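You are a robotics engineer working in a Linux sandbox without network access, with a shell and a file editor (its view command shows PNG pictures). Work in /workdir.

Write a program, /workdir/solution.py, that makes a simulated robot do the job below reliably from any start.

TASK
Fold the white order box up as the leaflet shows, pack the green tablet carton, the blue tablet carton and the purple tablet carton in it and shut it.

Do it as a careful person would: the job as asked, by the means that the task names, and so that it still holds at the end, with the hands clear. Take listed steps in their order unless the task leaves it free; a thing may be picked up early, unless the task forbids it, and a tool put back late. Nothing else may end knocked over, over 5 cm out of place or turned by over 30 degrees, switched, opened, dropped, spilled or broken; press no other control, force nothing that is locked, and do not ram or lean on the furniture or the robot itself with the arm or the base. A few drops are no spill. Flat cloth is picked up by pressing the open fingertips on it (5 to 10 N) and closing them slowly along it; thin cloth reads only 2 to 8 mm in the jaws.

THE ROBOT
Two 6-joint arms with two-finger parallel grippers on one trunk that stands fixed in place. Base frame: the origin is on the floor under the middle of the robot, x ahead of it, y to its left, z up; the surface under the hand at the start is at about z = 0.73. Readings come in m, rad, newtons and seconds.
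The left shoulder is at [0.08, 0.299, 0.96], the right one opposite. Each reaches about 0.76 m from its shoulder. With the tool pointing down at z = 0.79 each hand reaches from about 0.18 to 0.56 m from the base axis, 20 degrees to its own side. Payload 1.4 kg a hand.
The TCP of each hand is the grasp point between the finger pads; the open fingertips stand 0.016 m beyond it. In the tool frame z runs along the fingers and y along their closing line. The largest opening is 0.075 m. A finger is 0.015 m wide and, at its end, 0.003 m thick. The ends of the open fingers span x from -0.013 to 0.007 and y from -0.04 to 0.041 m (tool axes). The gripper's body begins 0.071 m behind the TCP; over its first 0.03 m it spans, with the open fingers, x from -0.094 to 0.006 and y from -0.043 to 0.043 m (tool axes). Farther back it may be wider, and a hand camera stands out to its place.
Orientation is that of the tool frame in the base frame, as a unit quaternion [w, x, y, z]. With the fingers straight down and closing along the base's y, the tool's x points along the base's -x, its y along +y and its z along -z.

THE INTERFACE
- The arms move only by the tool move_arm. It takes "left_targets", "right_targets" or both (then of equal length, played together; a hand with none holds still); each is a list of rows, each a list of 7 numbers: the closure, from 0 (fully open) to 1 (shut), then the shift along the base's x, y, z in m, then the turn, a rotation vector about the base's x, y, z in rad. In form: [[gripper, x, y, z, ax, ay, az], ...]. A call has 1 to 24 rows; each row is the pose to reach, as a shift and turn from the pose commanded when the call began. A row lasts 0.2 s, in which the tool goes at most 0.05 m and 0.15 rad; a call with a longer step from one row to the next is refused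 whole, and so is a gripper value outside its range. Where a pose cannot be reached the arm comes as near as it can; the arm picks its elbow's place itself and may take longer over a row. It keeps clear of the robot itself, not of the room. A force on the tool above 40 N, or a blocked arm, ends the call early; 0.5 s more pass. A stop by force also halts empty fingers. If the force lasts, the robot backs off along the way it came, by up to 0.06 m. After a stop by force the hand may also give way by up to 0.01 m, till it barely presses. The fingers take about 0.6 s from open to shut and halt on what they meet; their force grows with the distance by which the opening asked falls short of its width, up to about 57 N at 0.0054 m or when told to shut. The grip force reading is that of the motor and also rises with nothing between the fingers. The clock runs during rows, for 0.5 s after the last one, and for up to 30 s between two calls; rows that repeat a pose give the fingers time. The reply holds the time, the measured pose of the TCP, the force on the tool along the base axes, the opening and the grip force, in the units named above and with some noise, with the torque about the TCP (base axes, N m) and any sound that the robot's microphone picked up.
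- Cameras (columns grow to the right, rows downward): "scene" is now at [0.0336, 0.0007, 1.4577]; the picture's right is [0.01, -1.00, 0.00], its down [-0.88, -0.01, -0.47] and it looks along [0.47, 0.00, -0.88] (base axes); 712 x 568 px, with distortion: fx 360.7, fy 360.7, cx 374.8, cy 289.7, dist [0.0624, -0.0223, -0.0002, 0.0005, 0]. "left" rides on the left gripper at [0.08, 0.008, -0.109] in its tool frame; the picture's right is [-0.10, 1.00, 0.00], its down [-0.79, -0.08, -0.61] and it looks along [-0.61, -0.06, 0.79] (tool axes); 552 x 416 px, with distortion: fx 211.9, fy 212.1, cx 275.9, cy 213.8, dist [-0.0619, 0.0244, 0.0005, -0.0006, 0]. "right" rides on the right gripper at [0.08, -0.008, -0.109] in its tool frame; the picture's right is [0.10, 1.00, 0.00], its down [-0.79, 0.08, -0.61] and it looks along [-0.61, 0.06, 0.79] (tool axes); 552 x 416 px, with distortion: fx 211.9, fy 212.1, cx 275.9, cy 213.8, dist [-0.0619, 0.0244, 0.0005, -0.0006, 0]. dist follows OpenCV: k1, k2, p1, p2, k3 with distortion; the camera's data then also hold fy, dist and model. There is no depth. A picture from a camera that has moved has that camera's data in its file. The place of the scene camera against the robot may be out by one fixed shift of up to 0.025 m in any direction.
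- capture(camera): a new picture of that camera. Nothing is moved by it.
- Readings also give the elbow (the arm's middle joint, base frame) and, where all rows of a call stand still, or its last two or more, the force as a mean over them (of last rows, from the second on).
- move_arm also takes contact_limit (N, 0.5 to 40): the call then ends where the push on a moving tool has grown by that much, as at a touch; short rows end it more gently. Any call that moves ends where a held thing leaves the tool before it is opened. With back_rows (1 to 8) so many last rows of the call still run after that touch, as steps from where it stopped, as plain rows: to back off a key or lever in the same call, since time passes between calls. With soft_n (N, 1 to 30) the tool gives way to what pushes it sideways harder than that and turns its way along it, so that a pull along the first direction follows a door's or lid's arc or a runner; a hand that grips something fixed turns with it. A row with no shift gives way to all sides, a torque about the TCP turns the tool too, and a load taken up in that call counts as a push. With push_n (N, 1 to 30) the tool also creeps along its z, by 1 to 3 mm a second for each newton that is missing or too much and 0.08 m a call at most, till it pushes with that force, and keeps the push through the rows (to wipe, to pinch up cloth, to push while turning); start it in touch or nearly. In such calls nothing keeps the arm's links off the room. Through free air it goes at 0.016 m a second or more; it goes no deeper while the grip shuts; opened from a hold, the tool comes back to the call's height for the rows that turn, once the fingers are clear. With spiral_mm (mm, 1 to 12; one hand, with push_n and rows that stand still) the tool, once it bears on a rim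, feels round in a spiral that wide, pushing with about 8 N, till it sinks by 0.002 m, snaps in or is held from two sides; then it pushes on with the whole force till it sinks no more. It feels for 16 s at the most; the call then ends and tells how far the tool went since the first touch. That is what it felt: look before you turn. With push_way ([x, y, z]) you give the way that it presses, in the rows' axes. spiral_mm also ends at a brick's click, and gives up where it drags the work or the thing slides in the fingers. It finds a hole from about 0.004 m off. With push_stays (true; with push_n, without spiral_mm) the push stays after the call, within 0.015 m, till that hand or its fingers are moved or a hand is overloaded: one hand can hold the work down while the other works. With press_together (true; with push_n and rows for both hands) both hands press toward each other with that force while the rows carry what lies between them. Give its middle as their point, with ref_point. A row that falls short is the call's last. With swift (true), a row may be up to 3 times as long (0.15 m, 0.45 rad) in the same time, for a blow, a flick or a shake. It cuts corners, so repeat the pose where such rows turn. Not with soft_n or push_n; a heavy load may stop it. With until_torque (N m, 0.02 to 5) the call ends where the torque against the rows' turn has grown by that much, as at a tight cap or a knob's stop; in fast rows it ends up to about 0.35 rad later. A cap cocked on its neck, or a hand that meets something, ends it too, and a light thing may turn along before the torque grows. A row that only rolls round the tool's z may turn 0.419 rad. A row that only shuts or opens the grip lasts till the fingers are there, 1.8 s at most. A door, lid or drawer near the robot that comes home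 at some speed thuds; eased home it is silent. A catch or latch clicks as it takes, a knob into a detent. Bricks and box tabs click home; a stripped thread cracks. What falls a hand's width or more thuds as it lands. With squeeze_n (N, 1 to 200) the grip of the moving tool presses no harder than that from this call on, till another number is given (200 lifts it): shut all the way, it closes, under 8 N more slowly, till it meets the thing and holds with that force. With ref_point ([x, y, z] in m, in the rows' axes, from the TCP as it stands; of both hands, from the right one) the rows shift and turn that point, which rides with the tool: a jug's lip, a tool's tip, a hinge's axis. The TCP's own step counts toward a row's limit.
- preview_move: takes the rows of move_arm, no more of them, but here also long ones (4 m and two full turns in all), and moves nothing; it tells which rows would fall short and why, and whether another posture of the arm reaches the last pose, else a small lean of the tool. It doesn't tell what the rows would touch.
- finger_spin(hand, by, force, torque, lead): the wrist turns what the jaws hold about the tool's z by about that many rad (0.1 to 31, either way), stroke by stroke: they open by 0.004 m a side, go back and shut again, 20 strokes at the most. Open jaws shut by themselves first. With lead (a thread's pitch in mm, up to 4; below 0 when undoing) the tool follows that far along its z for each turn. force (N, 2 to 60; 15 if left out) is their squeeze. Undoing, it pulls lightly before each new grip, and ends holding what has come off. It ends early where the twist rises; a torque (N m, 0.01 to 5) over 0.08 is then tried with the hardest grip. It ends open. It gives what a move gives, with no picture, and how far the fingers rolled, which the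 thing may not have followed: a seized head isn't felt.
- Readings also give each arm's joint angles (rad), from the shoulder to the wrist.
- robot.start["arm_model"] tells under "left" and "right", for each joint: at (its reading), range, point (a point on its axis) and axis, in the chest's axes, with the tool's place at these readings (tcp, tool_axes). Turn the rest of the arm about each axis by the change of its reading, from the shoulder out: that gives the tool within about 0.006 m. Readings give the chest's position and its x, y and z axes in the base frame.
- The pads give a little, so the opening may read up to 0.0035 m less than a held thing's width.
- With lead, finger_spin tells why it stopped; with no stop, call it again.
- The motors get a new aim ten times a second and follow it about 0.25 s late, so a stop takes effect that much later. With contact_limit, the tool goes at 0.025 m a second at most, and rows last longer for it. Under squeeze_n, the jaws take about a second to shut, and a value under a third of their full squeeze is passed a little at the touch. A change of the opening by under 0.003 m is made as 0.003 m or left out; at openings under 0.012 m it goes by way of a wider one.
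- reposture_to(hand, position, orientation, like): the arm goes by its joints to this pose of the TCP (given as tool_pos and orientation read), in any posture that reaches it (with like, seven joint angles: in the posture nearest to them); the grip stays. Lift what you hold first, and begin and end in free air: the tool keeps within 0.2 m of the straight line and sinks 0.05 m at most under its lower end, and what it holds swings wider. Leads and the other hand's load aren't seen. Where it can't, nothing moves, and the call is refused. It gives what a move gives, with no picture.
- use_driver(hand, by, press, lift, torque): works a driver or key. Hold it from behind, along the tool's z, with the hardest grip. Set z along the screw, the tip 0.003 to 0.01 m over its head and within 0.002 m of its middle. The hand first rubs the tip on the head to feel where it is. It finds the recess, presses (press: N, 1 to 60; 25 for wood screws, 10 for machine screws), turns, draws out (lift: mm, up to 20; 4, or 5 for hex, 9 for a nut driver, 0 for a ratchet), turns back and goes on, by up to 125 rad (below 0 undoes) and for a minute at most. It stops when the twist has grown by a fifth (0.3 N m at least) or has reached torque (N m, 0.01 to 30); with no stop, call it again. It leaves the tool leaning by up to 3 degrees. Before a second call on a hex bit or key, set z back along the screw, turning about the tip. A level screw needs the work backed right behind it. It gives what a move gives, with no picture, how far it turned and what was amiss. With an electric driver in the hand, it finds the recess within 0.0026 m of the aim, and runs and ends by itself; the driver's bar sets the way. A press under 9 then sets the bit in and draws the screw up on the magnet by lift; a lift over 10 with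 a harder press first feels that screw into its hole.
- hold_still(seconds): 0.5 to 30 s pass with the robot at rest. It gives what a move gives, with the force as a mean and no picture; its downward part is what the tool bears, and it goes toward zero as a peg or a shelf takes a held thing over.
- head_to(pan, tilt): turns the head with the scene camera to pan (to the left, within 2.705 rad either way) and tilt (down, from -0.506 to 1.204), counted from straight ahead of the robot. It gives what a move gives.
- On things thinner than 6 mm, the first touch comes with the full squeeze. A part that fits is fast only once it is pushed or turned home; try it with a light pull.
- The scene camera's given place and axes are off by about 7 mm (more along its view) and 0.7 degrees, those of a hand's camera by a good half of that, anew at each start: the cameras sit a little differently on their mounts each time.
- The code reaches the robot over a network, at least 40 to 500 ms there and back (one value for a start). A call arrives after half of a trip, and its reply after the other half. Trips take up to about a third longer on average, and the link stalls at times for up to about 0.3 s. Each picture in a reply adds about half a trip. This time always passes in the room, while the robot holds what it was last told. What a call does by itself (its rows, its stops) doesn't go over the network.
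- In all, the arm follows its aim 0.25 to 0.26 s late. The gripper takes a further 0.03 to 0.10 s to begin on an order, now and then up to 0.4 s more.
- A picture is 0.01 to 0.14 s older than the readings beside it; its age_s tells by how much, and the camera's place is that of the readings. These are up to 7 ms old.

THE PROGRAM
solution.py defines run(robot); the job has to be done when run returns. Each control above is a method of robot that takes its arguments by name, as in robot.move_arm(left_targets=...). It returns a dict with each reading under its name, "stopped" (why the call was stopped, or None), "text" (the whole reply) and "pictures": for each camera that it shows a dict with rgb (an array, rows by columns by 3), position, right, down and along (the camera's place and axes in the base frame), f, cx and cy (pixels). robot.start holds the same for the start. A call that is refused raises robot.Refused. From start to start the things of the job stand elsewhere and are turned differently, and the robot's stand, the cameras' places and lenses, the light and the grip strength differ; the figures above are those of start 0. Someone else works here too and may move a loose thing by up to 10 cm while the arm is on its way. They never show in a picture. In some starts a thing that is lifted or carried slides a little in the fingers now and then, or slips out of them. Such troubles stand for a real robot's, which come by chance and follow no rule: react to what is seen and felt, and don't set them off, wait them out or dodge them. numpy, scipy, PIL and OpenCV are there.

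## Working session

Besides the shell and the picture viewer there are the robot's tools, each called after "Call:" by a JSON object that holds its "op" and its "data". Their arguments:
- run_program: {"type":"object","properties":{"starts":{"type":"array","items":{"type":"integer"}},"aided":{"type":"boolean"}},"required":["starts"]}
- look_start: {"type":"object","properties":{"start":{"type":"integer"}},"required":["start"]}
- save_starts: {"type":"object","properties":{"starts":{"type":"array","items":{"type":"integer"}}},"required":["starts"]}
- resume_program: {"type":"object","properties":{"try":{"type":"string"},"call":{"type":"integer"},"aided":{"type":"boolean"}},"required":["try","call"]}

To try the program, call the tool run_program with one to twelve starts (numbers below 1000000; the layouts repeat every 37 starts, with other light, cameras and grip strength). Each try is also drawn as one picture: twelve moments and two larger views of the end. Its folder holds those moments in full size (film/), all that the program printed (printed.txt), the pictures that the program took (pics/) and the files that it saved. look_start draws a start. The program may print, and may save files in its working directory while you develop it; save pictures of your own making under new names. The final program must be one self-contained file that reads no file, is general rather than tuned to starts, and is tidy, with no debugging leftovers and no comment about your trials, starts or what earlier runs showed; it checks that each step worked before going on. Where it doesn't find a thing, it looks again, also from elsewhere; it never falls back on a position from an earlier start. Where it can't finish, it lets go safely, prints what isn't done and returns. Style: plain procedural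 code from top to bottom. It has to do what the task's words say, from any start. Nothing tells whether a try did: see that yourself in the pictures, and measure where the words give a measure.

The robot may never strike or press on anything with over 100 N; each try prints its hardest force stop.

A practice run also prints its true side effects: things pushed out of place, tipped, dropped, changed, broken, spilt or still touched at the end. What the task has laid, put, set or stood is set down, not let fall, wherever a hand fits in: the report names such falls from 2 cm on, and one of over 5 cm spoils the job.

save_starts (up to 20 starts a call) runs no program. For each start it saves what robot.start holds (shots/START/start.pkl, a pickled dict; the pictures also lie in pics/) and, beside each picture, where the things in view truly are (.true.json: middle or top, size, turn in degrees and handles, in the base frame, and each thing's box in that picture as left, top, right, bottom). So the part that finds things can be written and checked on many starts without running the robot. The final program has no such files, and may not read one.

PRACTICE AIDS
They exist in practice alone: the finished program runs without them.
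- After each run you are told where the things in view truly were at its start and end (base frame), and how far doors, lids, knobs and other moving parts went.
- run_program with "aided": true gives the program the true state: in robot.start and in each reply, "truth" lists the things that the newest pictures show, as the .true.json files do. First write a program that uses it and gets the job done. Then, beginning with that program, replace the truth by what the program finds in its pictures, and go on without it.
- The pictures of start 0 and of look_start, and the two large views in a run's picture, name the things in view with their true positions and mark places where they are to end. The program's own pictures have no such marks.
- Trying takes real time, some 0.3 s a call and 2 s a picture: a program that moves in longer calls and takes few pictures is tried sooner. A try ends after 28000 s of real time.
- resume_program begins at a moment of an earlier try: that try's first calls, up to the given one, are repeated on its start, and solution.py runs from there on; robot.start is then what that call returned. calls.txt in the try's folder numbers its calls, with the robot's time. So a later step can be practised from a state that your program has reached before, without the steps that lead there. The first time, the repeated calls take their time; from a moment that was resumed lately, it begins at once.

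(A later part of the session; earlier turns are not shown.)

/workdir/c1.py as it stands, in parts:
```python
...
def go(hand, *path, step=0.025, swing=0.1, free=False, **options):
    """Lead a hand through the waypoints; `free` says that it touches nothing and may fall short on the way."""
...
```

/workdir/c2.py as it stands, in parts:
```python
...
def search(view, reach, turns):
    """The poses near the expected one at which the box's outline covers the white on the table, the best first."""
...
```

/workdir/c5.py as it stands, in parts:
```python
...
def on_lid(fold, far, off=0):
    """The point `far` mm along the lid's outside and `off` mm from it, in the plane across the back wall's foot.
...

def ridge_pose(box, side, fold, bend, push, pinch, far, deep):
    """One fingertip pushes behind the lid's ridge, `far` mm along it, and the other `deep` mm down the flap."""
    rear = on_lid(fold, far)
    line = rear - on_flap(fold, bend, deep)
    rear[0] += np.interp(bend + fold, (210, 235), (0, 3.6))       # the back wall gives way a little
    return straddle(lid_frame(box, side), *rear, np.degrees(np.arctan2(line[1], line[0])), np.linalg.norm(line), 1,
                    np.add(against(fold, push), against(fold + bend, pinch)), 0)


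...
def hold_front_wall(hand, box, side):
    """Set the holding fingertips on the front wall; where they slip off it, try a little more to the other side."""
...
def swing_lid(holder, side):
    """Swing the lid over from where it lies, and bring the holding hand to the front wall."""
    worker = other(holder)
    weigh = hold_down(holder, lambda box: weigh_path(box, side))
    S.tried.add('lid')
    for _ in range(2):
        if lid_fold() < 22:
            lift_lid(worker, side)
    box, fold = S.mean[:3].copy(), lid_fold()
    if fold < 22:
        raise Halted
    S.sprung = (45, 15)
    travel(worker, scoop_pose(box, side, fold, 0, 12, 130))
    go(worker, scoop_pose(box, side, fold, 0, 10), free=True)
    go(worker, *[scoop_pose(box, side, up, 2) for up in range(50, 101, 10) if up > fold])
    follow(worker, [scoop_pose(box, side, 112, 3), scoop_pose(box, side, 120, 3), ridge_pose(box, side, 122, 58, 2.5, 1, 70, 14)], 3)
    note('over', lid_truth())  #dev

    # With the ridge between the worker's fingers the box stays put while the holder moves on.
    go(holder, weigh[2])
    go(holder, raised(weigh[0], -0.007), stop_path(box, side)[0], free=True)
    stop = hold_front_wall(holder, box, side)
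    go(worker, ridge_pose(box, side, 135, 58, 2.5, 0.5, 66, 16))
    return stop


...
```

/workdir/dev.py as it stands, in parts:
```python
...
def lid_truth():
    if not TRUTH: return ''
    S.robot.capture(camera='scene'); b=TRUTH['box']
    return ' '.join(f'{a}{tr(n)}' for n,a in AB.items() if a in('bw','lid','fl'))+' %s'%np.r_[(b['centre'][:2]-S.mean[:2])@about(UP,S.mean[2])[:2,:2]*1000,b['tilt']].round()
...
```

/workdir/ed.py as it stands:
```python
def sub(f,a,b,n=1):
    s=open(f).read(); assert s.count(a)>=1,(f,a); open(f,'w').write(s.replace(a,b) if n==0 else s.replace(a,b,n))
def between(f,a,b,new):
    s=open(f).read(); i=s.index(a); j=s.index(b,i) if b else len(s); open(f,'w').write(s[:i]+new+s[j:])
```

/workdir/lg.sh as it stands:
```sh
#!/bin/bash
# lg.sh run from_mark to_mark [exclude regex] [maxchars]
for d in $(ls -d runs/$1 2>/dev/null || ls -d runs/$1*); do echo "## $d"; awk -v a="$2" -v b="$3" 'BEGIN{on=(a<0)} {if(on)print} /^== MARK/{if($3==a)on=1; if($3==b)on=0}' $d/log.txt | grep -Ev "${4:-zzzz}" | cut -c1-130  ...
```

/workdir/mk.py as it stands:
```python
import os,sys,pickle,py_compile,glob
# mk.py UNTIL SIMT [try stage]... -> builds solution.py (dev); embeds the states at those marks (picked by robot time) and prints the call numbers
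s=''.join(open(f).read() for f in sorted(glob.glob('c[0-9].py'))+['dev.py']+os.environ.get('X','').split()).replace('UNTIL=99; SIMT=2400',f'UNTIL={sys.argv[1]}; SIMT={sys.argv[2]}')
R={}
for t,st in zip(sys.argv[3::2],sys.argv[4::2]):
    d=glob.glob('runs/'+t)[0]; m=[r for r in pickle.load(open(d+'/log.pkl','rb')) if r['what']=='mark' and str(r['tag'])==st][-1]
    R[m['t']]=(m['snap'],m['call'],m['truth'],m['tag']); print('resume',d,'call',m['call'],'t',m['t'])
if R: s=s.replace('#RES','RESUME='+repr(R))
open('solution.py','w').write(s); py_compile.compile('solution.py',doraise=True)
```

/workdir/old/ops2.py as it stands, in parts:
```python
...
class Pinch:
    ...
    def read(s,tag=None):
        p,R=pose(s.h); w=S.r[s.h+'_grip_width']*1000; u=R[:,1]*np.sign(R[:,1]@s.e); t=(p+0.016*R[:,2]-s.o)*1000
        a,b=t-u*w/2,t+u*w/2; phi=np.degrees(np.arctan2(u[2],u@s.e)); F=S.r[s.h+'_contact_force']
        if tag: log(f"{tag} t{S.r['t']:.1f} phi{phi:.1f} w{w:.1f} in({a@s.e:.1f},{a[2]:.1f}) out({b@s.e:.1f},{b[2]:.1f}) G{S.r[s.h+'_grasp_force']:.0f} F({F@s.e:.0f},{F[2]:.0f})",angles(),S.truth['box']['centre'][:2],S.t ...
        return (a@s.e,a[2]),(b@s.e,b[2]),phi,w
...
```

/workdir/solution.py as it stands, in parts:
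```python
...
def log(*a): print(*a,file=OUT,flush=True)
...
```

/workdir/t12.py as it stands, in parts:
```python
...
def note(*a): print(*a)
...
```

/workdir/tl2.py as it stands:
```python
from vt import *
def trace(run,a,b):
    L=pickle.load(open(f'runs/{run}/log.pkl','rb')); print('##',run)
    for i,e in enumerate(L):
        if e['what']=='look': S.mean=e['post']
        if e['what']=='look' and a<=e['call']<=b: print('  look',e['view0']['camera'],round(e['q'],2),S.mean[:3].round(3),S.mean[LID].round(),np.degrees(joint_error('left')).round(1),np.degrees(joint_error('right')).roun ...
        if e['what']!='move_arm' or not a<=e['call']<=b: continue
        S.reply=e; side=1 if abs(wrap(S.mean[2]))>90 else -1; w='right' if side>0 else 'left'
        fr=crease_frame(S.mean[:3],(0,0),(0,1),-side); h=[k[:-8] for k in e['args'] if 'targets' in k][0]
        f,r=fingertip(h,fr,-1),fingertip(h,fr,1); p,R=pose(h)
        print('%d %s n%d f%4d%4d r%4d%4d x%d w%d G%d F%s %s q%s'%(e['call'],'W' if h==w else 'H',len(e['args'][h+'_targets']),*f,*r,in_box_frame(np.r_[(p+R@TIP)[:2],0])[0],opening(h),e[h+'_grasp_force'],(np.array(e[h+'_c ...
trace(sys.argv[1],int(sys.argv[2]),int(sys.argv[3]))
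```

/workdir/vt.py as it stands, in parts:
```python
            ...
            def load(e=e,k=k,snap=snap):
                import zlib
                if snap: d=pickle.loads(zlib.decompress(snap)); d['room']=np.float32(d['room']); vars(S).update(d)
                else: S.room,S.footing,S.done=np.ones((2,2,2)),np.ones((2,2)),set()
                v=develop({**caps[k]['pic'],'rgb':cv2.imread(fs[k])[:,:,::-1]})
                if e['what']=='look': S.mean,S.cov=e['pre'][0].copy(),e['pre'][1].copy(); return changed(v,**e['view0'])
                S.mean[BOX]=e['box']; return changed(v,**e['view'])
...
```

```bash
cd /workdir && cat c3.py; cat xb.py; cat t13.py
```

```text
# ---------------------------------------------------------------- the cartons in a picture

# The colours of the cartons' bands, the table and the box's inside against the white of a label (logs of red, green and blue).
BANDS = {'green': (-0.78, -0.32, -0.61), 'blue': (-0.8, -0.53, -0.21), 'purple': (-0.4, -0.8, -0.57)}
BEIGE, SHADED_CARD = (-0.28, -0.34, -0.49), (-0.5, -0.5, -0.53)
CARTON_TOP = 0.017


def tone(log_rgb):
    """A colour with most of its brightness taken out."""
    return np.float32(log_rgb - 0.75 * np.mean(log_rgb, -1, keepdims=True))


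def carton_pattern(name, ground, window, degrees, slant, step):
    """How the carton shows on the plane of its top (half band, half label, with its sides), and which part counts."""
    pattern, mask = np.array(ground), False
    for depth, colour in ((1, (-0.6, -0.62, -0.66)), (0.5, np.add(BANDS[name], -0.4)), (0, None)):
        x, y = np.moveaxis(((window - depth * slant) @ about(UP, degrees))[..., :2] * 1000, -1, 0)
        within = np.minimum(36 - abs(x), 20 - abs(y))
        on, band = (np.clip(0.5 + mm / step / 1000, 0, 1)[..., None] for mm in (within, y))
        pattern = (1 - on) * pattern + on * (colour if depth else band * BANDS[name])
        mask = mask | (within > -7 + 4 * depth)
    return tone(pattern), np.float32(mask)


def in_box_frame(place):
    """A place (x, y, turn) as seen from the box, in mm and degrees."""
    return np.r_[(place[:2] - S.mean[:2]) @ about(UP, S.mean[2])[:2, :2] * 1000, wrap(place[2] - S.mean[2])]


def over_box(place):
    x, y, _ = in_box_frame(place)
    return abs(x) < 90 and -100 < y < 200


def match_carton(view, name, centre, reach, turns, step):
    """How well, and where near the centre (x, y, turn), the picture shows the carton."""
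    top = ground_grid(centre, reach + 0.06, step) + CARTON_TOP * UP
    image = sample(tone(np.log(view.rgb)), project(view, top))
    window = ground_grid((0, 0), 0.06, step)
    edge = len(window) // 2
    slant = np.clip((view.at - np.r_[centre[:2], 0]) / (view.at[2] - TABLE), -1.3, 1.3) * CARTON_TOP
    ground = SHADED_CARD if reach < 0.05 and over_box(centre) else BEIGE
    best = (-1, centre)
    for degrees in centre[2] + np.array(turns):
        pattern, mask = carton_pattern(name, ground, window, degrees, slant, step)
        pattern = (pattern - pattern[mask > 0].mean(0)) * mask[..., None]
        sums = cv2.filter2D(image, -1, mask)
        spread = cv2.filter2D(dot(image, image), -1, mask) - dot(sums, sums) / mask.sum()
        scores = 2 * cv2.matchTemplate(image, pattern, cv2.TM_CCORR) / (spread[edge:-edge, edge:-edge] + np.square(pattern).sum())
        i, j = np.unravel_index(scores.argmax(), scores.shape)
        if scores[i, j] > best[0]:
            best = (scores[i, j], np.r_[top[i + edge, j + edge, :2], degrees])
    return best


def band_shows(view, name, place):
    """Whether a band of the carton's colour lies at the place, with its label beside it and an end either way."""
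    patch = ground_grid((0, 0), 0.004, 0.002).reshape(-1, 3) + (CARTON_TOP - TABLE) * UP
    band, *round_it = (sample(np.log(view.rgb), project(view, on_box(place, x, y, 0) + patch * [long, 1, 1] @ about(UP, place[2]).T)).mean(0)
                       for x, y, long in ((0, 10, 7), (0, -10, 7), (52, 10, 1), (-52, 10, 1)))
    hue, contrast = BANDS[name] - np.mean(BANDS[name]), band - round_it
    hue, contrast = hue / np.linalg.norm(hue), contrast - contrast.mean(1, keepdims=True)
    return (contrast @ hue).min() > 0.1 and contrast[0] @ hue > 0.85 * np.linalg.norm(contrast[0])


def find_carton(view, name, place, reach, swing=180):
    """The carton's place (x, y, turn) within a reach and a swing of the given one, or None."""
    least = 0.65 if reach > 0.05 else 0.5
    for reach, swing, degrees, step in ((reach, swing, 15, 0.004), (0.024, swing, 10, 0.003), (0.005, 7, 2, 0.001)):
        score, place = match_carton(view, name, place, reach, range(-swing, swing + 1, degrees), step)
    S.quality = score  #dev
    return place if score > least and band_shows(view, name, place) else None


# ---------------------------------------------------------------- the table and what stands on it

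CELL = 0.01
GROUND = ground_grid((0.35, 0), 0.75, CELL)
HEIGHTS = np.arange(30) * CELL
TALLEST = 0.145                   # how tall a thing is taken to be if no table shows behind it


def cell_of(points):
    return (points[..., :2] - GROUND[0, 0, :2]) / CELL


def look_up(field, points):
    """The value of a map of the table (or of the room over it) at the points."""
    cells = np.concatenate([cell_of(points), (points[..., 2:3] - TABLE) / CELL][:field.ndim - 1], -1)
    return ndimage.map_coordinates(field, np.moveaxis(cells, -1, 0), order=1, mode='nearest')


def hull(cells):
    return cv2.fillConvexPoly(np.zeros(cells.shape, np.uint8), cv2.convexHull(np.argwhere(cells.T)), 1) > 0


def grown(cells, by):
    return ndimage.distance_transform_edt(~cells) <= by / CELL


def covered_by(outlines):
    cells = np.zeros(GROUND.shape[:2], np.uint8)
    for corners in outlines:
        cv2.fillPoly(cells, [np.int32(cell_of(corners)[:, ::-1] * 16)], 1, shift=4)
    return cells > 0


def carton_corners(place):
    return np.array([on_box(place, x, y, 0) for x, y in ((36, 20), (-36, 20), (-36, -20), (36, -20))])


def survey(view, earlier=None):
    """Map from a picture how far each place is from the table's edge, and from what may stand on the table.

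    With an earlier map, that one is added to: wherever either picture shows the table behind a place, nothing stands there.
    """
    known = grown(covered_by(panel_corners(S.mean[BOX])), 0.015)
    for place in S.cartons.values():
        known |= grown(covered_by([carton_corners(place)]), 0.02)
    uv = project(view, GROUND)
    colour = sample(np.log(cv2.blur(view.rgb, (3, 3))), uv)
    warm = colour[..., 0] - colour[..., 2]
    near = grown(known, 0.05) & ~known & visible(view, GROUND)
    off = colour - np.median(colour[near & (warm > np.percentile(warm[near], 85) - 0.06)], 0)
    lighter, tinted = off.mean(-1), np.linalg.norm(off - off.mean(-1, keepdims=True), axis=-1)
    seamless = cv2.morphologyEx(view.light, cv2.MORPH_CLOSE, np.ones((5, 5)))
    rough = sample(cv2.morphologyEx(seamless, cv2.MORPH_GRADIENT, np.ones((5, 5))), uv)
    beige = visible(view, GROUND) & (tinted < 0.055) & (abs(lighter + 0.15) < 0.6)
    parts = ndimage.label(ndimage.binary_opening(beige & (rough < 0.15) | known, np.ones((3, 3))))[0]
    table = np.isin(parts, parts[known & (parts > 0)]) & ~known
    table = ndimage.binary_closing(table | known & hull(table & near), np.ones((2, 2)))
    foot = view.at * [1, 1, 0]
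    along_rays = np.array([look_up(np.float32(table), foot + (GROUND - foot) * share) > 0.5 for share in np.arange(0.5, 1, 0.02)])
    things = ndimage.binary_opening(~table & ~known & hull(table) & along_rays.any(0), np.ones((2, 2)))
    hidden = np.stack([look_up(np.float32(table | known), foot + (GROUND - foot) / (1 - z / (view.at[2] - TABLE))) < 0.5
                       for z in HEIGHTS], -1)
    solid = things[..., None] & np.logical_and.accumulate(hidden, -1) & (HEIGHTS < TALLEST)
    gaudy = ~table & ~known & ((lighter > 0.03) | (tinted > 0.3)) & (GROUND[..., 0] > 0.25)
    solid[..., :4] |= ndimage.binary_opening(gaudy, np.ones((3, 3)))[..., None]
    if earlier:
        table = table | earlier.table
        solid = solid & np.logical_and.accumulate(earlier.hidden, -1) | earlier.solid & np.logical_and.accumulate(hidden, -1)
        hidden &= earlier.hidden
    S.map = SimpleNamespace(table=table, solid=solid, hidden=hidden)
    S.room = np.float32(ndimage.distance_transform_edt(~solid) - 0.5) * CELL
    S.footing = np.float32(ndimage.distance_transform_edt(table) - ndimage.distance_transform_edt(~table)) * CELL - CELL / 2


def carton_distance(points):
    """How far the points are from the nearest carton that lies on the table."""
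    distance = np.full(points.shape[:-1], 1.0)
    for place in S.cartons.values():
        beyond = abs((points - on_box(place, 0, 0, 0)) @ about(UP, place[2])) - [0.036, 0.02, CARTON_TOP]
        distance = np.minimum(distance, np.linalg.norm(np.maximum(beyond, 0), axis=-1) + np.minimum(beyond[..., :2].max(-1), 0))
    return distance


def stages():
    def extra():
        def step():
            place = take_from_memory('purple')
            value, facing = grip_ease('right', place)
            note('purple at', place.round(3), value)
            if value[0] < ENOUGH - 0.02: draw_nearer('purple', place)
            pick_up('right', 'purple', place, facing[0]); set_down('right', place, facing[0]); rest('right'); return True
        keep_trying(step, 6, 'no')
    return [lambda: keep_trying(get_bearings,3,'bearings'), extra]
from t12 import *
leanings = np.array([about(UP, a) @ about([0, 1, 0], lean) @ about(UP, b - a) @ DOWN for lean in (8,16,24,34,44,54) for a in range(0, 360, 15) for b in range(0, 360, 15)])
def parts(hand,pt,R,jaws):
    p=pt-R@TIP; q=joints_for(hand,p,R); c,r=spheres(hand,p,R,jaws)
    return np.stack([joint_margin(q),from_plate(c,r).min(-1),(look_up(S.room,c)-r).min(-1),(look_up(S.room,c)-r).argmin(-1),from_plate(c,r).argmin(-1)],-1)
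for jaws in (60,0):
  for goal in ((.19,-.45),(.21,-.46),(.25,-.47)):
    P=np.array([parts('right',np.r_[p,.747+h],leanings,jaws) for p in np.linspace((.114,-.462),goal,4) for h in (0,.06)])
    v=np.min([(P[...,0]-.05)/5,P[...,1],P[...,2]],0); i=v.min(0).argmax(); print(jaws,goal,v.min(0).max().round(3),leanings[i][:,2].round(2),leanings[i][:,0].round(2),P[v[:,i].argmin(),i].round(3),v[:,i].argmin())
```

```bash
cd /workdir && cat > tlid.py <<'E'
import glob,re,sys
for d in sorted(sum([glob.glob(f'runs/{r}_start*') for r in sys.argv[1:]],[])):
    t=open(d+'/log.txt',errors='ignore').read()
    if 'MARK 7' in t: t=t.split('MARK 7')[1]
    m=re.search(r'over bw.*?\[(.*?)\].*?((?:\s*stop -?\d+ \d+\n)+).*?fl(\d+) \[(.*?)\](.*?)(pressed|bands|END)',t,re.S)
    if m: print(d[5:],'over',[int(float(x)) for x in m[1].split()[:2]],' '.join(m[2].split()),'then',[int(float(x)) for x in m[4].split()[:2]],'fl',m[3],re.findall(r'steered (\d+)',m[5]),re.findall(r'down (\d+)',m[5]),m[6])
E
python3 tlid.py 069 07[0-9] 08[0-9] | tr -d "'" | awk '{printf "%s; ", $0} NR%2==0{print ""}' | sed 's/_start/_/g; s/pressed/P/g; s/over //g; s/then //g; s/, /,/g'
```

```text
069_1 [3,-6] stop 1 42 [4,-6] fl 62 [] [42] P; 069_27 [-1,-6] stop 0 42 [-1,-5] fl 69 [] [54,55,58] bands; 
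069_28 [0,-3] stop 2 42 [0,-3] fl 58 [] [52] bands; 069_29 [14,6] stop 2 38 [14,6] fl 74 [] [53,54,35] P; 
069_30 [-2,0] stop 2 38 [-2,0] fl 63 [] [55,51,26] P; 069_31 [9,1] stop 1 41 [9,1] fl 58 [] [43] P; 
069_32 [5,-5] stop 2 37 [4,-12] fl 96 [] [62,60,55] bands; 069_33 [5,1] stop 1 41 [5,1] fl 56 [] [42] P; 
069_34 [9,-1] stop 1 40 [9,-1] fl 71 [] [53,45] P; 069_35 [0,-1] stop 0 42 [0,-1] fl 67 [] [58,52,52] bands; 
069_36 [-11,-3] stop 2 40 [-11,-3] fl 63 [] [49,51,27] P; 069_5 [-9,10] stop 1 40 [-9,10] fl 61 [] [43] P; 
070_35 [0,-1] stop 0 42 [0,-1] fl 62 [2] [43] P; 071_34 [10,1] stop 2 40 [9,-1] fl 67 [2] [42] P; 
072_35 [0,0] stop 0 42 [0,0] fl 55 [1000,2,3] [51,43] P; 073_34 [8,-1] stop 2 39 [8,-2] fl 63 [1000,1000,1000] [] bands; 
074_11 [8,-5] stop 1 42 [7,-7] fl 66 [1] [42] P; 074_14 [-1,-10] stop 5 30 [1,-39] fl 59 [13,8,6] [35] P; 
074_16 [-8,-4] stop 1 42 [-8,-4] fl 58 [2] [42] P; 074_18 [11,-3] stop -1 39 [11,-3] fl 60 [5] [44] P; 
074_19 [1,-7] stop 2 42 [1,-7] fl 60 [1] [40] P; 074_2 [-8,2] stop 1 41 [-8,2] fl 56 [2] [43] P; 
074_20 [1,-4] stop -1 40 [0,-5] fl 67 [2] [42] P; 074_21 [2,2] stop 0 41 [2,2] fl 61 [3] [42] P; 
074_22 [-2,0] stop 0 41 [-2,0] fl 64 [2] [43] P; 074_23 [-11,-11] stop 0 42 [-11,-11] fl 64 [2] [41] P; 
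074_24 [3,-3] stop 1 42 [3,-3] fl 60 [3] [42] P; 074_3 [7,2] stop 1 41 [6,2] fl 60 [6] [42] P; Traceback (most recent call last):
  File "/workdir/tlid.py", line 3, in <module>
    t=open(d+'/log.txt',errors='ignore').read()
      ~~~~^^^^^^^^^^^^^^^^^^^^^^^^^^^^^^
FileNotFoundError: [Errno 2] No such file or directory: 'runs/075_start8/log.txt'
```

```bash
cd /workdir && python3 tlid.py 076 078 08[0-9] | tr -d "'" | awk '{printf "%s; ", $0} NR%2==0{print ""}' | sed 's/_start/_/g; s/pressed/P/g; s/over //g; s/then //g; s/, /,/g'; python3 tl2.py 081_start146 644 668
```

```text
078_111 [-5,-10] stop -2 45 [-5,-10] fl 60 [1] [41] P; 078_112 [1,3] stop 3 37 [-1,-6] fl 69 [4] [47] P; 
078_115 [-4,1] stop 2 42 [-4,0] fl 62 [2] [41] P; 078_116 [-10,11] stop 0 40 [-10,10] fl 60 [2] [41] P; 
078_117 [10,-2] stop 2 40 [8,-4] fl 57 [2] [40] P; 078_118 [-7,-6] stop 1 41 [-7,-6] fl 61 [0] [42] P; 
078_120 [0,0] stop 3 37 [0,0] fl 67 [2] [43] P; 078_121 [-1,-2] stop 1 42 [-1,-2] fl 57 [1] [41] P; 
078_124 [4,-7] stop 1 40 [5,-13] fl 73 [2] [40] P; 078_128 [-4,3] stop 0 42 [-6,1] fl 63 [2] [42] P; 
080_136 [1,2] stop 1 42 [0,2] fl 64 [1] [43] P; 080_137 [-7,1] stop 0 42 [-7,1] fl 61 [2] [43] P; 
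080_138 [-1,-4] stop -1 43 [-1,-4] fl 61 [2] [42] P; 080_139 [1,-2] stop 2 40 [1,-6] fl 66 [2] [41] P; 
080_141 [5,-2] stop -1 42 [5,-6] fl 66 [1] [41] P; 080_142 [9,0] stop -1 43 [9,0] fl 57 [2] [42] P; 
080_143 [-1,-1] stop 0 44 [-1,-1] fl 64 [2,1,2] [51,51,51] bands; 080_144 [1,0] stop 1 40 [1,-7] fl 65 [3] [41] P; 
080_145 [8,-2] stop 2 39 [8,-2] fl 67 [1] [42] P; 080_146 [1,-2] stop 0 39 [0,-6] fl 68 [5,6,4] [48,49,49] bands; 
080_147 [7,-3] stop 0 41 [6,-6] fl 62 [2] [41] P; 081_146 [-2,0] stop 1 40 [0,-8] fl 83 [4] [47] P; 
## 081_start146
644 W n1 f -29 149 r  24 104 x-1 w70 G1 F[ 0  2 -1]  q[-0.3  0.5  1.9  0.5  0.7 -0.5]
645 W n1 f -29 149 r  24 104 x-1 w70 G1 F[ 0  3 -1]  q[-0.3  0.5  1.9  0.5  0.7 -0.5]
646 W n2 f -14 132 r  18 105 x0 w43 G0 F[-2  1  3]  q[-0.3  0.5  1.9  0.5  0.6 -0.5]
647 W n1 f -14 133 r  18 106 x0 w43 G0 F[0 1 0]  q[-0.3  0.5  1.9  0.5  0.6 -0.5]
648 W n1 f -14 133 r  18 106 x1 w43 G0 F[1 1 1]  q[-0.3  0.5  1.9  0.5  0.7 -0.5]
650 H n2 f  -7  21 r  -7  21 x-6 w0 G38 F[ 0 -2  3]  q[ 0.6  0.9  1.6  0.2 -0.6  0.6]
651 H n6 f -83  73 r -83  73 x-20 w0 G38 F[ 1 -1  1]  q[ 0.4  0.7  1.9  0.2 -0.9  0.5]
652 H n2 f -51  59 r -51  59 x-21 w0 G38 F[-3 -1  1]  q[ 0.5  0.8  1.9  0.  -0.9  0.6]
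653 H n1 f -51  59 r -51  59 x-19 w0 G38 F[ 2  1 -1]  q[ 0.5  0.8  1.9  0.  -0.9  0.6]
654 H n1 f -54  56 r -54  56 x-24 w0 G37 F[ 2  0 -2]  q[ 0.5  0.8  1.9  0.  -0.9  0.6]
655 H n6 f -53  39 r -53  39 x-21 w0 G38 F[-1  0 16]  q[ 0.5  0.8  1.9  0.  -0.8  0.6]
656 W n4 f -39 118 r   2  93 x2 w49 G0 F[-2  1  3]  q[-0.4  0.6  1.8  0.6  0.5 -0.5]
657 W n3 f -57  94 r   4  75 x2 w65 G0 F[-1  1  4]  q[-0.5  0.7  1.6  0.8  0.2 -0.6]
658 W n1 f -53  92 r   9  75 x3 w65 G0 F[ 2 -2  2]  q[-0.5  0.7  1.6  0.8  0.2 -0.6]
659 W n1 f -53  92 r   9  74 x3 w65 G0 F[ 3 -2  1]  q[-0.5  0.7  1.6  0.8  0.2 -0.6]
661 W n2 f -51  82 r   9  71 x1 w61 G0 F[-1  0  2]  q[-0.5  0.7  1.5  0.8  0.2 -0.6]
662 W n1 f -46  80 r  13  70 x2 w61 G0 F[ 2 -3  1]  q[-0.5  0.7  1.5  0.8  0.1 -0.6]
663 W n1 f -48  81 r  12  71 x1 w61 G0 F[ 3 -3  1]  q[-0.5  0.7  1.5  0.8  0.1 -0.6]
664 W n1 f -40  75 r  16  70 x0 w56 G1 F[-1  0  3]  q[-0.5  0.7  1.5  0.9  0.1 -0.6]
665 W n1 f -41  76 r  15  71 x0 w56 G0 F[ 1 -1  1]  q[-0.5  0.7  1.5  0.9  0.1 -0.6]
666 W n1 f -35  73 r  17  72 x0 w53 G1 F[-1 -1  4]  q[-0.6  0.8  1.4  1.   0.  -0.7]
667 W n1 f -36  73 r  16  72 x-1 w53 G1 F[-2  0  4]  q[-0.6  0.8  1.4  1.   0.  -0.7]
668 W n1 f -37  72 r  15  72 x-1 w53 G1 F[-2  0  4]  q[-0.6  0.8  1.4  1.   0.  -0.7]
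```

```bash
cd /workdir && cat > e1.py <<'E'
from ed import *
sub('c5.py',"def ridge_pose(box, side, fold, bend, push, pinch, far, deep):","def ridge_pose(box, side, fold, bend, push, pinch, far, deep, slack=0):")
sub('c5.py',"    rear = on_lid(fold, far)\n","    rear = on_lid(fold, far, slack)\n")
sub('c5.py',"ridge_pose(box, side, 122, 58, 2.5, 1, 70, 14)], 3)","ridge_pose(box, side, 124, 60, 1, 2, 70, 14, 4)], 3)")
sub('c5.py',"    # With the ridge between the worker's fingers the box stays put while the holder moves on.\n    go(holder, weigh[2])\n","    # With the lid kept down from above, rather than from behind, the box stays put while the holder moves on.\n    go(holder, weigh[2])\n    note('eased', lid_truth())  #dev\n")
sub('c5.py',"    stop = hold_front_wall(holder, box, side)\n    go(worker, ridge_pose(box, side, 135","    note('off', lid_truth())  #dev\n    stop = hold_front_wall(holder, box, side)\n    go(worker, ridge_pose(box, side, 135")
E
python3 e1.py; python3 mk.py 8 500 080_start146 7
```

```text
resume runs/080_start146 call 606 t 959.4
```

Call:
{"op": "resume_program", "data": {"try": "080_start146", "call": 606, "aided": true}}

```text
start 146: the program ran to its end; ended at 1080 s after 83 calls; force stops 0; side effects: none; picture: runs/082_start146/film.png
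truly, at the start (base frame, m): white order box middle [0.411, -0.022, 0.731], turned -125.0 degrees; green tablet carton middle [0.511, 0.238, 0.738], turned -92.0 degrees; white order box inside top [0.412, -0.023, 0.733], turned -125.0 degrees; blue tablet carton middle [0.604, 0.255, 0.738], turned 15.0 degrees; purple tablet carton middle [0.362, -0.245, 0.738], turned 145.0 degrees; white order box left front ear middle [0.407, 0.111, 0.731], turned to -0.0 degrees (shut 90.0, open 0.0); white order box right side middle [0.35, -0.11, 0.731], turned to 0.0 degrees (shut 90.0, open 0.0); white order box right front ear middle [0.285, -0.065, 0.731], turned to -0.0 degrees (shut 90.0, open 0.0); white order box right back ear middle [0.413, -0.153, 0.731], turned to 0.0 degrees (shut 90.0, open 0.0); white order box front wall middle [0.347, 0.022, 0.731], turned to -0.0 degrees (shut 90.0, open 0.0); white order box inner wall middle [0.308, 0.049, 0.731], turned to 0.0 degrees (shut 90.0, open 0.0); white order box left side middle [0.472, 0.066, 0.731], turned to 0.0 degrees (shut 90.0, open 0.0); white order box wall top middle [0.328, 0.035, 0.731], turned to -0.0 degrees (shut 90.0, open 0.0); white order box back wall middle [0.475, -0.066, 0.731], turned to -0.0 degrees (shut 90.0, open 0.0); white order box right lid wing middle [0.481, -0.188, 0.731], turned to 0.0 degrees (shut 90.0, open 0.0); white order box lid middle [0.534, -0.107, 0.731], turned to -0.0 degrees (shut 90.0, open 0.0)
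truly, at the end (base frame, m): white order box middle [0.382, 0.068, 0.731], turned 6.0 degrees; green tablet carton middle [0.379, 0.073, 0.741], turned 96.0 degrees; white order box inside top [0.382, 0.069, 0.733], turned 6.0 degrees; blue tablet carton middle [0.329, 0.067, 0.741], turned 97.0 degrees; purple tablet carton middle [0.433, 0.078, 0.741], turned -85.0 degrees; grooved post middle [0.443, -0.486, 0.794], turned -90.0 degrees; grooved post middle [0.443, -0.43, 0.794], turned -90.0 degrees; grooved post middle [0.443, -0.374, 0.794], turned -90.0 degrees; peg board middle [0.443, -0.43, 0.744], turned -90.0 degrees
truly, parts that move: white order box left front ear turns from 90 (shut) to 0 (open) degrees: -0 at the start, -0 to 90 on the way, 89.5 at the end; white order box right side turns from 90 (shut) to 0 (open) degrees: 0 at the start, 0 to 89.7 on the way, 89.7 at the end; white order box right front ear turns from 90 (shut) to 0 (open) degrees: -0 at the start, -0 to 89.5 on the way, 89.5 at the end; white order box right back ear turns from 90 (shut) to 0 (open) degrees: 0 at the start, 0 to 90.1 on the way, 90.1 at the end; white order box front wall turns from 90 (shut) to 0 (open) degrees: -0 at the start, -0 to 90.6 on the way, 89.3 at the end; white order box inner wall turns from 90 (shut) to 0 (open) degrees: 0 at the start, 0 to 98 on the way, 94.3 at the end; white order box left side turns from 90 (shut) to 0 (open) degrees: 0 at the start, 0 to 89.6 on the way, 89.6 at the end; white order box wall top turns from 90 (shut) to 0 (open) degrees: -0 at the start, -0 to 85.8 on the way, 85.4 at the end
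```

```bash
cd /workdir; ./lg.sh 082 -1 9
```

```text
## runs/082_start146
plan lid=0 18 [0.38 0.07 -352.7 ] legs 1|leg right left 1 [0.38 0.07 -352.7 ]|L 609 r q63 [1 -2 0]|grip 2.2|L 617 r q54 [1 3 1]|way (right, -1) [0.23]|L 620 r q68 [0 2 -0]|L 626 l q79 [2 0 -0]|grip 2.5|L 635 l q80 [2 0 -0] bw31/33|0 [-1 1] bw91 lid16 fl64 [-2 0 0]|1 [-1 2]|2 [2 -4]|over bw91 lid27 fl73 [-2 0 0]|eased bw91 lid27 fl73 [-2 0 0]|off bw91 lid27 fl73 [-2 0 0]|stop 1 41|0 [1 -0] bw90 lid55 fl68 [-2 0 0]|1 [0 2]|2 [-2 0]|3 [-1 0]|4 [-2 1] bw83 lid70 fl113 [-2 0 0]|5 [-1 -0]|6 [-2 -2]|7 [0 -2]|steered 2 [-40 50] bw85 lid79 fl117 [-2 0 0]|down 44|pressed bw91 lid92 fl86 [-2 0 0]|bands 0|L 689 s q70 [2 3 -0] Lbe85/94|== MARK 8 call 689 t 1080 [0.38 0.07 -354.43] Rs90 Ls90 Rfe90 Lfe90 Rbe90 Lbe94 fw89 wt85 iw94 bw87 lid92 Rw94 Lw87 fl86|END 1079.7 Rs90 Ls90 Rfe90 Lfe90 Rbe90 Lbe94 fw89 wt85 iw94 bw87 lid92 Rw94 Lw87 fl86|
```

```bash
cd /workdir && ls shots/8 shots/8/pics; cat t12.py; ./lg.sh 077_start8 -1 9; python3 - <<'E'
import json,cv2,numpy as np
T=json.load(open('/workdir/shots/8/pics/000_scene.true.json'))
for t in (T if isinstance(T,list) else T['things']):
    if 'white order box ' not in t['name']: print({k:t[k] for k in t if k in('name','centre','yaw','size','box','foot_top_z')})
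a=cv2.imread('/workdir/shots/8/pics/000_scene.png'); b=cv2.imread('/workdir/runs/077_start8/film/'+sorted(__import__('os').listdir('/workdir/runs/077_start8/film'))[2])
c=cv2.resize(a[200:500,380:712],None,fx=2,fy=2,interpolation=cv2.INTER_CUBIC)
b=cv2.resize(b,None,fx=1.5,fy=1.5)
cv2.imwrite('/workdir/pics/v2.png',np.hstack([c,b[:600]]))
E
```

```text
shots/8:
pics
start.pkl

shots/8/pics:
000_left.json
000_left.png
000_left.true.json
000_right.json
000_right.png
000_right.true.json
000_scene.json
000_scene.png
000_scene.true.json
from vt import *
import vt
def mapim(table,h):
    im=np.zeros(table.shape+(3,),np.uint8); im[table]=(160,130,90); im[h>0]=np.c_[255+0*h[h>0],np.clip(255-h[h>0]*17,0,255),0*h[h>0]]
    im=im[::-1,::-1][40:130,60:]; im=cv2.resize(im,None,fx=4,fy=4,interpolation=cv2.INTER_NEAREST)
    for y in np.arange(-.6,.1,.2): cv2.putText(im,'%.1f'%y,(int((.15-y)*400)-10,355),0,.35,(255,255,255))
    for x in np.arange(0,.7,.2): cv2.putText(im,'%.1f'%x,(0,int((.7-x)*400)),0,.35,(255,255,255))
    return im
A=[a for a in looks('076_start8') if a[0]['what']=='carton']
V=[(e,load()) for e,load in A[-7:]]; ims=[]; m=S.map; cart=S.cartons; ims.append(mapim(m.table,m.solid.sum(-1)))
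for e,v in V[4:5]:
    print(v.at.round(2),e['r'])
    if e['r'] is not None and 'purple' not in cart: cart['purple']=e['r']
    survey(v,m); m=S.map; ims.append(mapim(m.table,m.solid.sum(-1)))
if __name__=='__main__':
    sheet(ims+[cv2.resize(np.uint8(np.clip(v.rgb-6,0,255)),(364,274)) for e,v in V[3:]],4)
def note(*a): print(*a)
def stop(*a): raise KeyError
vt.note=note; vt.rest=stop
for pl in (cart["purple"],np.array([.098,-.489,-35]),np.array([.108,-.475,-35]),np.array([.19,-.45,-35]),np.array([.19,-.46,-20]),np.array([.18,-.46,-60]),np.array([.17,-.45,-35])):
    S.cartons={}; t=time.time()
    try: draw_nearer('purple',pl)
    except (KeyError,Stuck) as x: print(repr(x),time.time()-t)
## runs/077_start8
L 6 s q67 [9 3 -2]|L 10 l q92 [4 -6 -1]|L 15 r q83 [5 -7 -1]|L 18 s q67 [5 -7 -1]|== MARK 0 call 18 t 44 [0.27 -0.11 -151.26]|purple at [0.113 -0.462 -35 ] [-0.1555]|draw purple right [0.25 -0.46 -35 ] 0.6 -0.01 [-0.1 -0.1 -0.99] [0.86 0.49 -0.13]|!! 34 travel ["right hand out of reach, approached as far as the arm can: row 14 (row 14: the arm would meet the robots body;|purple at [0.114 -0.462 -35 ] [-0.1552]|draw purple right [0.24 -0.45 -35 ] 0.56 -0.02 [-0.14 0 -0.99] [0.86 0.5 -0.12]|!! 53 travel ["right hand out of reach, approached as far as the arm can: row 14 (row 14: the arm would meet the robots body;|carton purple q78 [17 21 -1 0]|Error take_from_memory:1789 < step:2129 < keep_trying:1208 < extra:2134 < run:2123 Stuck("the purple carton cant be seen")|END 154.7|
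{'name': 'white order box', 'centre': [0.263, -0.102, 0.731], 'size': [0.173, 0.113, 0.003], 'yaw': -150.0, 'foot_top_z': [0.73, 0.733], 'box': [293, 278, 379, 340]}
{'name': 'green tablet carton', 'centre': [0.366, 0.074, 0.738], 'size': [0.072, 0.04, 0.017], 'yaw': -82.0, 'foot_top_z': [0.73, 0.747], 'box': [230, 299, 268, 332]}
{'name': 'blue tablet carton', 'centre': [0.518, -0.12, 0.738], 'size': [0.072, 0.04, 0.017], 'yaw': -55.0, 'foot_top_z': [0.73, 0.747], 'box': [280, 218, 307, 247]}
{'name': 'leaflet', 'centre': [0.557, -0.411, 0.863], 'size': [0.42, 0.193, 0.265], 'yaw': -147.0, 'foot_top_z': [0.73, 0.995], 'box': [296, 44, 468, 227]}
```

View /workdir/pics/v2.png

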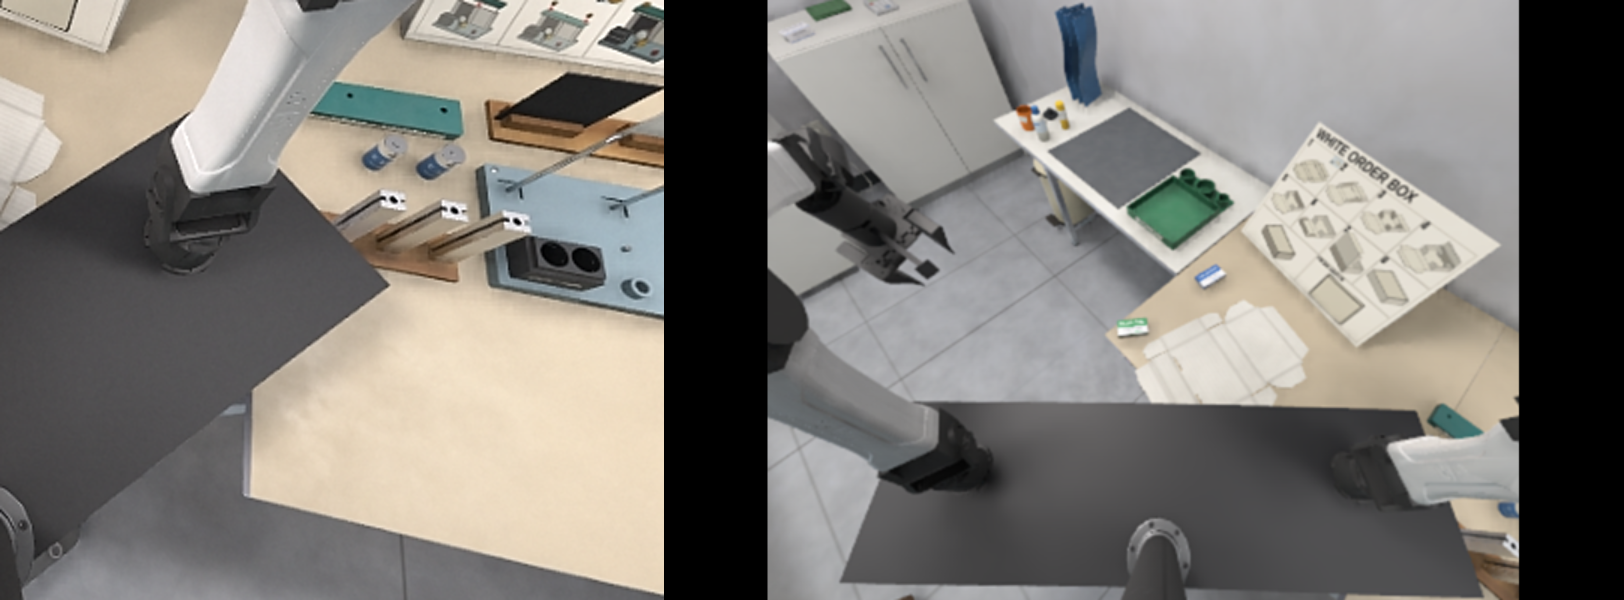

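```bash
cd /workdir && python3 - <<'E'
import pickle
T={}
for r in ('076_start8','077_start8','077_start82'):
    for e in pickle.load(open(f'runs/{r}/log.pkl','rb')):
        if 'truth' in e: T.update(e['truth'])
        if e['what']=='carton' and e['a'][0]=='purple' and e['r'] is not None: print(r,e['call'],e['view']['at'].round(2),e['r'].round(3),round(e['q'],2))
for k,t in T.items():
    if 'now' not in t: print(k,t['centre'],t.get('size'),t.get('yaw'),t.get('foot_top_z'))
E
rm -f pics/v1.png; python3 t12.py 2>&1 | cut -c1-150
```

```text
076_start8 33 [ 0.09 -0.42  1.1 ] [  0.114  -0.462 -35.   ] 0.83
077_start8 33 [ 0.09 -0.42  1.1 ] [  0.113  -0.462 -35.   ] 0.83
077_start8 52 [ 0.09 -0.43  1.1 ] [  0.114  -0.462 -35.   ] 0.83
077_start8 55 [ 0.2  -0.42  0.97] [  0.115  -0.468 -34.   ] 0.78
077_start82 33 [ 0.09 -0.43  1.1 ] [  0.115  -0.465 -33.   ] 0.85
077_start82 52 [ 0.09 -0.43  1.1 ] [  0.115  -0.465 -33.   ] 0.85
077_start82 71 [ 0.09 -0.43  1.1 ] [  0.114  -0.466 -33.   ] 0.85
077_start82 89 [ 0.09 -0.43  1.1 ] [  0.114  -0.465 -33.   ] 0.85
077_start82 108 [ 0.09 -0.43  1.1 ] [  0.114  -0.465 -33.   ] 0.85
077_start82 127 [ 0.09 -0.43  1.1 ] [  0.114  -0.465 -33.   ] 0.84
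box [0.263, -0.102, 0.731] [0.173, 0.113, 0.003] -150.0 [0.73, 0.733]
green tablet carton [0.366, 0.074, 0.738] [0.072, 0.04, 0.017] -82.0 [0.73, 0.747]
[ 0.09 -0.42  1.1 ] [  0.1139  -0.4616 -35.    ]
draw purple right [  0.25  -0.46 -35.  ] 0.6 -0.03 [-0.39 -0.11 -0.91] [ 0.44  0.85 -0.29]
KeyError() 0.8404576778411865
draw purple right [  0.25  -0.46 -35.  ] 0.75 -0.04 [-0.12 -0.07 -0.99] [ 0.86  0.5  -0.14]
KeyError() 0.8396997451782227
draw purple right [  0.22  -0.45 -35.  ] 0.57 -0.05 [-0.13 -0.04 -0.99] [ 0.7   0.7  -0.12]
KeyError() 0.7889890670776367
draw purple right [  0.31  -0.58 -35.  ] 0.28 0.08 [-0.14  0.24 -0.96] [-0.99 -0.02  0.14]
KeyError() 0.8051729202270508
draw purple right [  0.31  -0.6  -20.  ] 0.29 0.07 [-0.19  0.19 -0.96] [-0.95 -0.27  0.14]
KeyError() 0.8647439479827881
draw purple right [  0.31  -0.57 -60.  ] 0.32 0.04 [-0.24  0.14 -0.96] [-0.97 -0.02  0.24]
KeyError() 0.8401315212249756
draw purple right [  0.31  -0.55 -35.  ] 0.36 0.02 [-0.29  0.29 -0.91] [-0.96 -0.04  0.29]
KeyError() 0.8145802021026611Traceback (most recent call last):
  File "<stdin>", line 8, in <module>
KeyError: 'centre'
```

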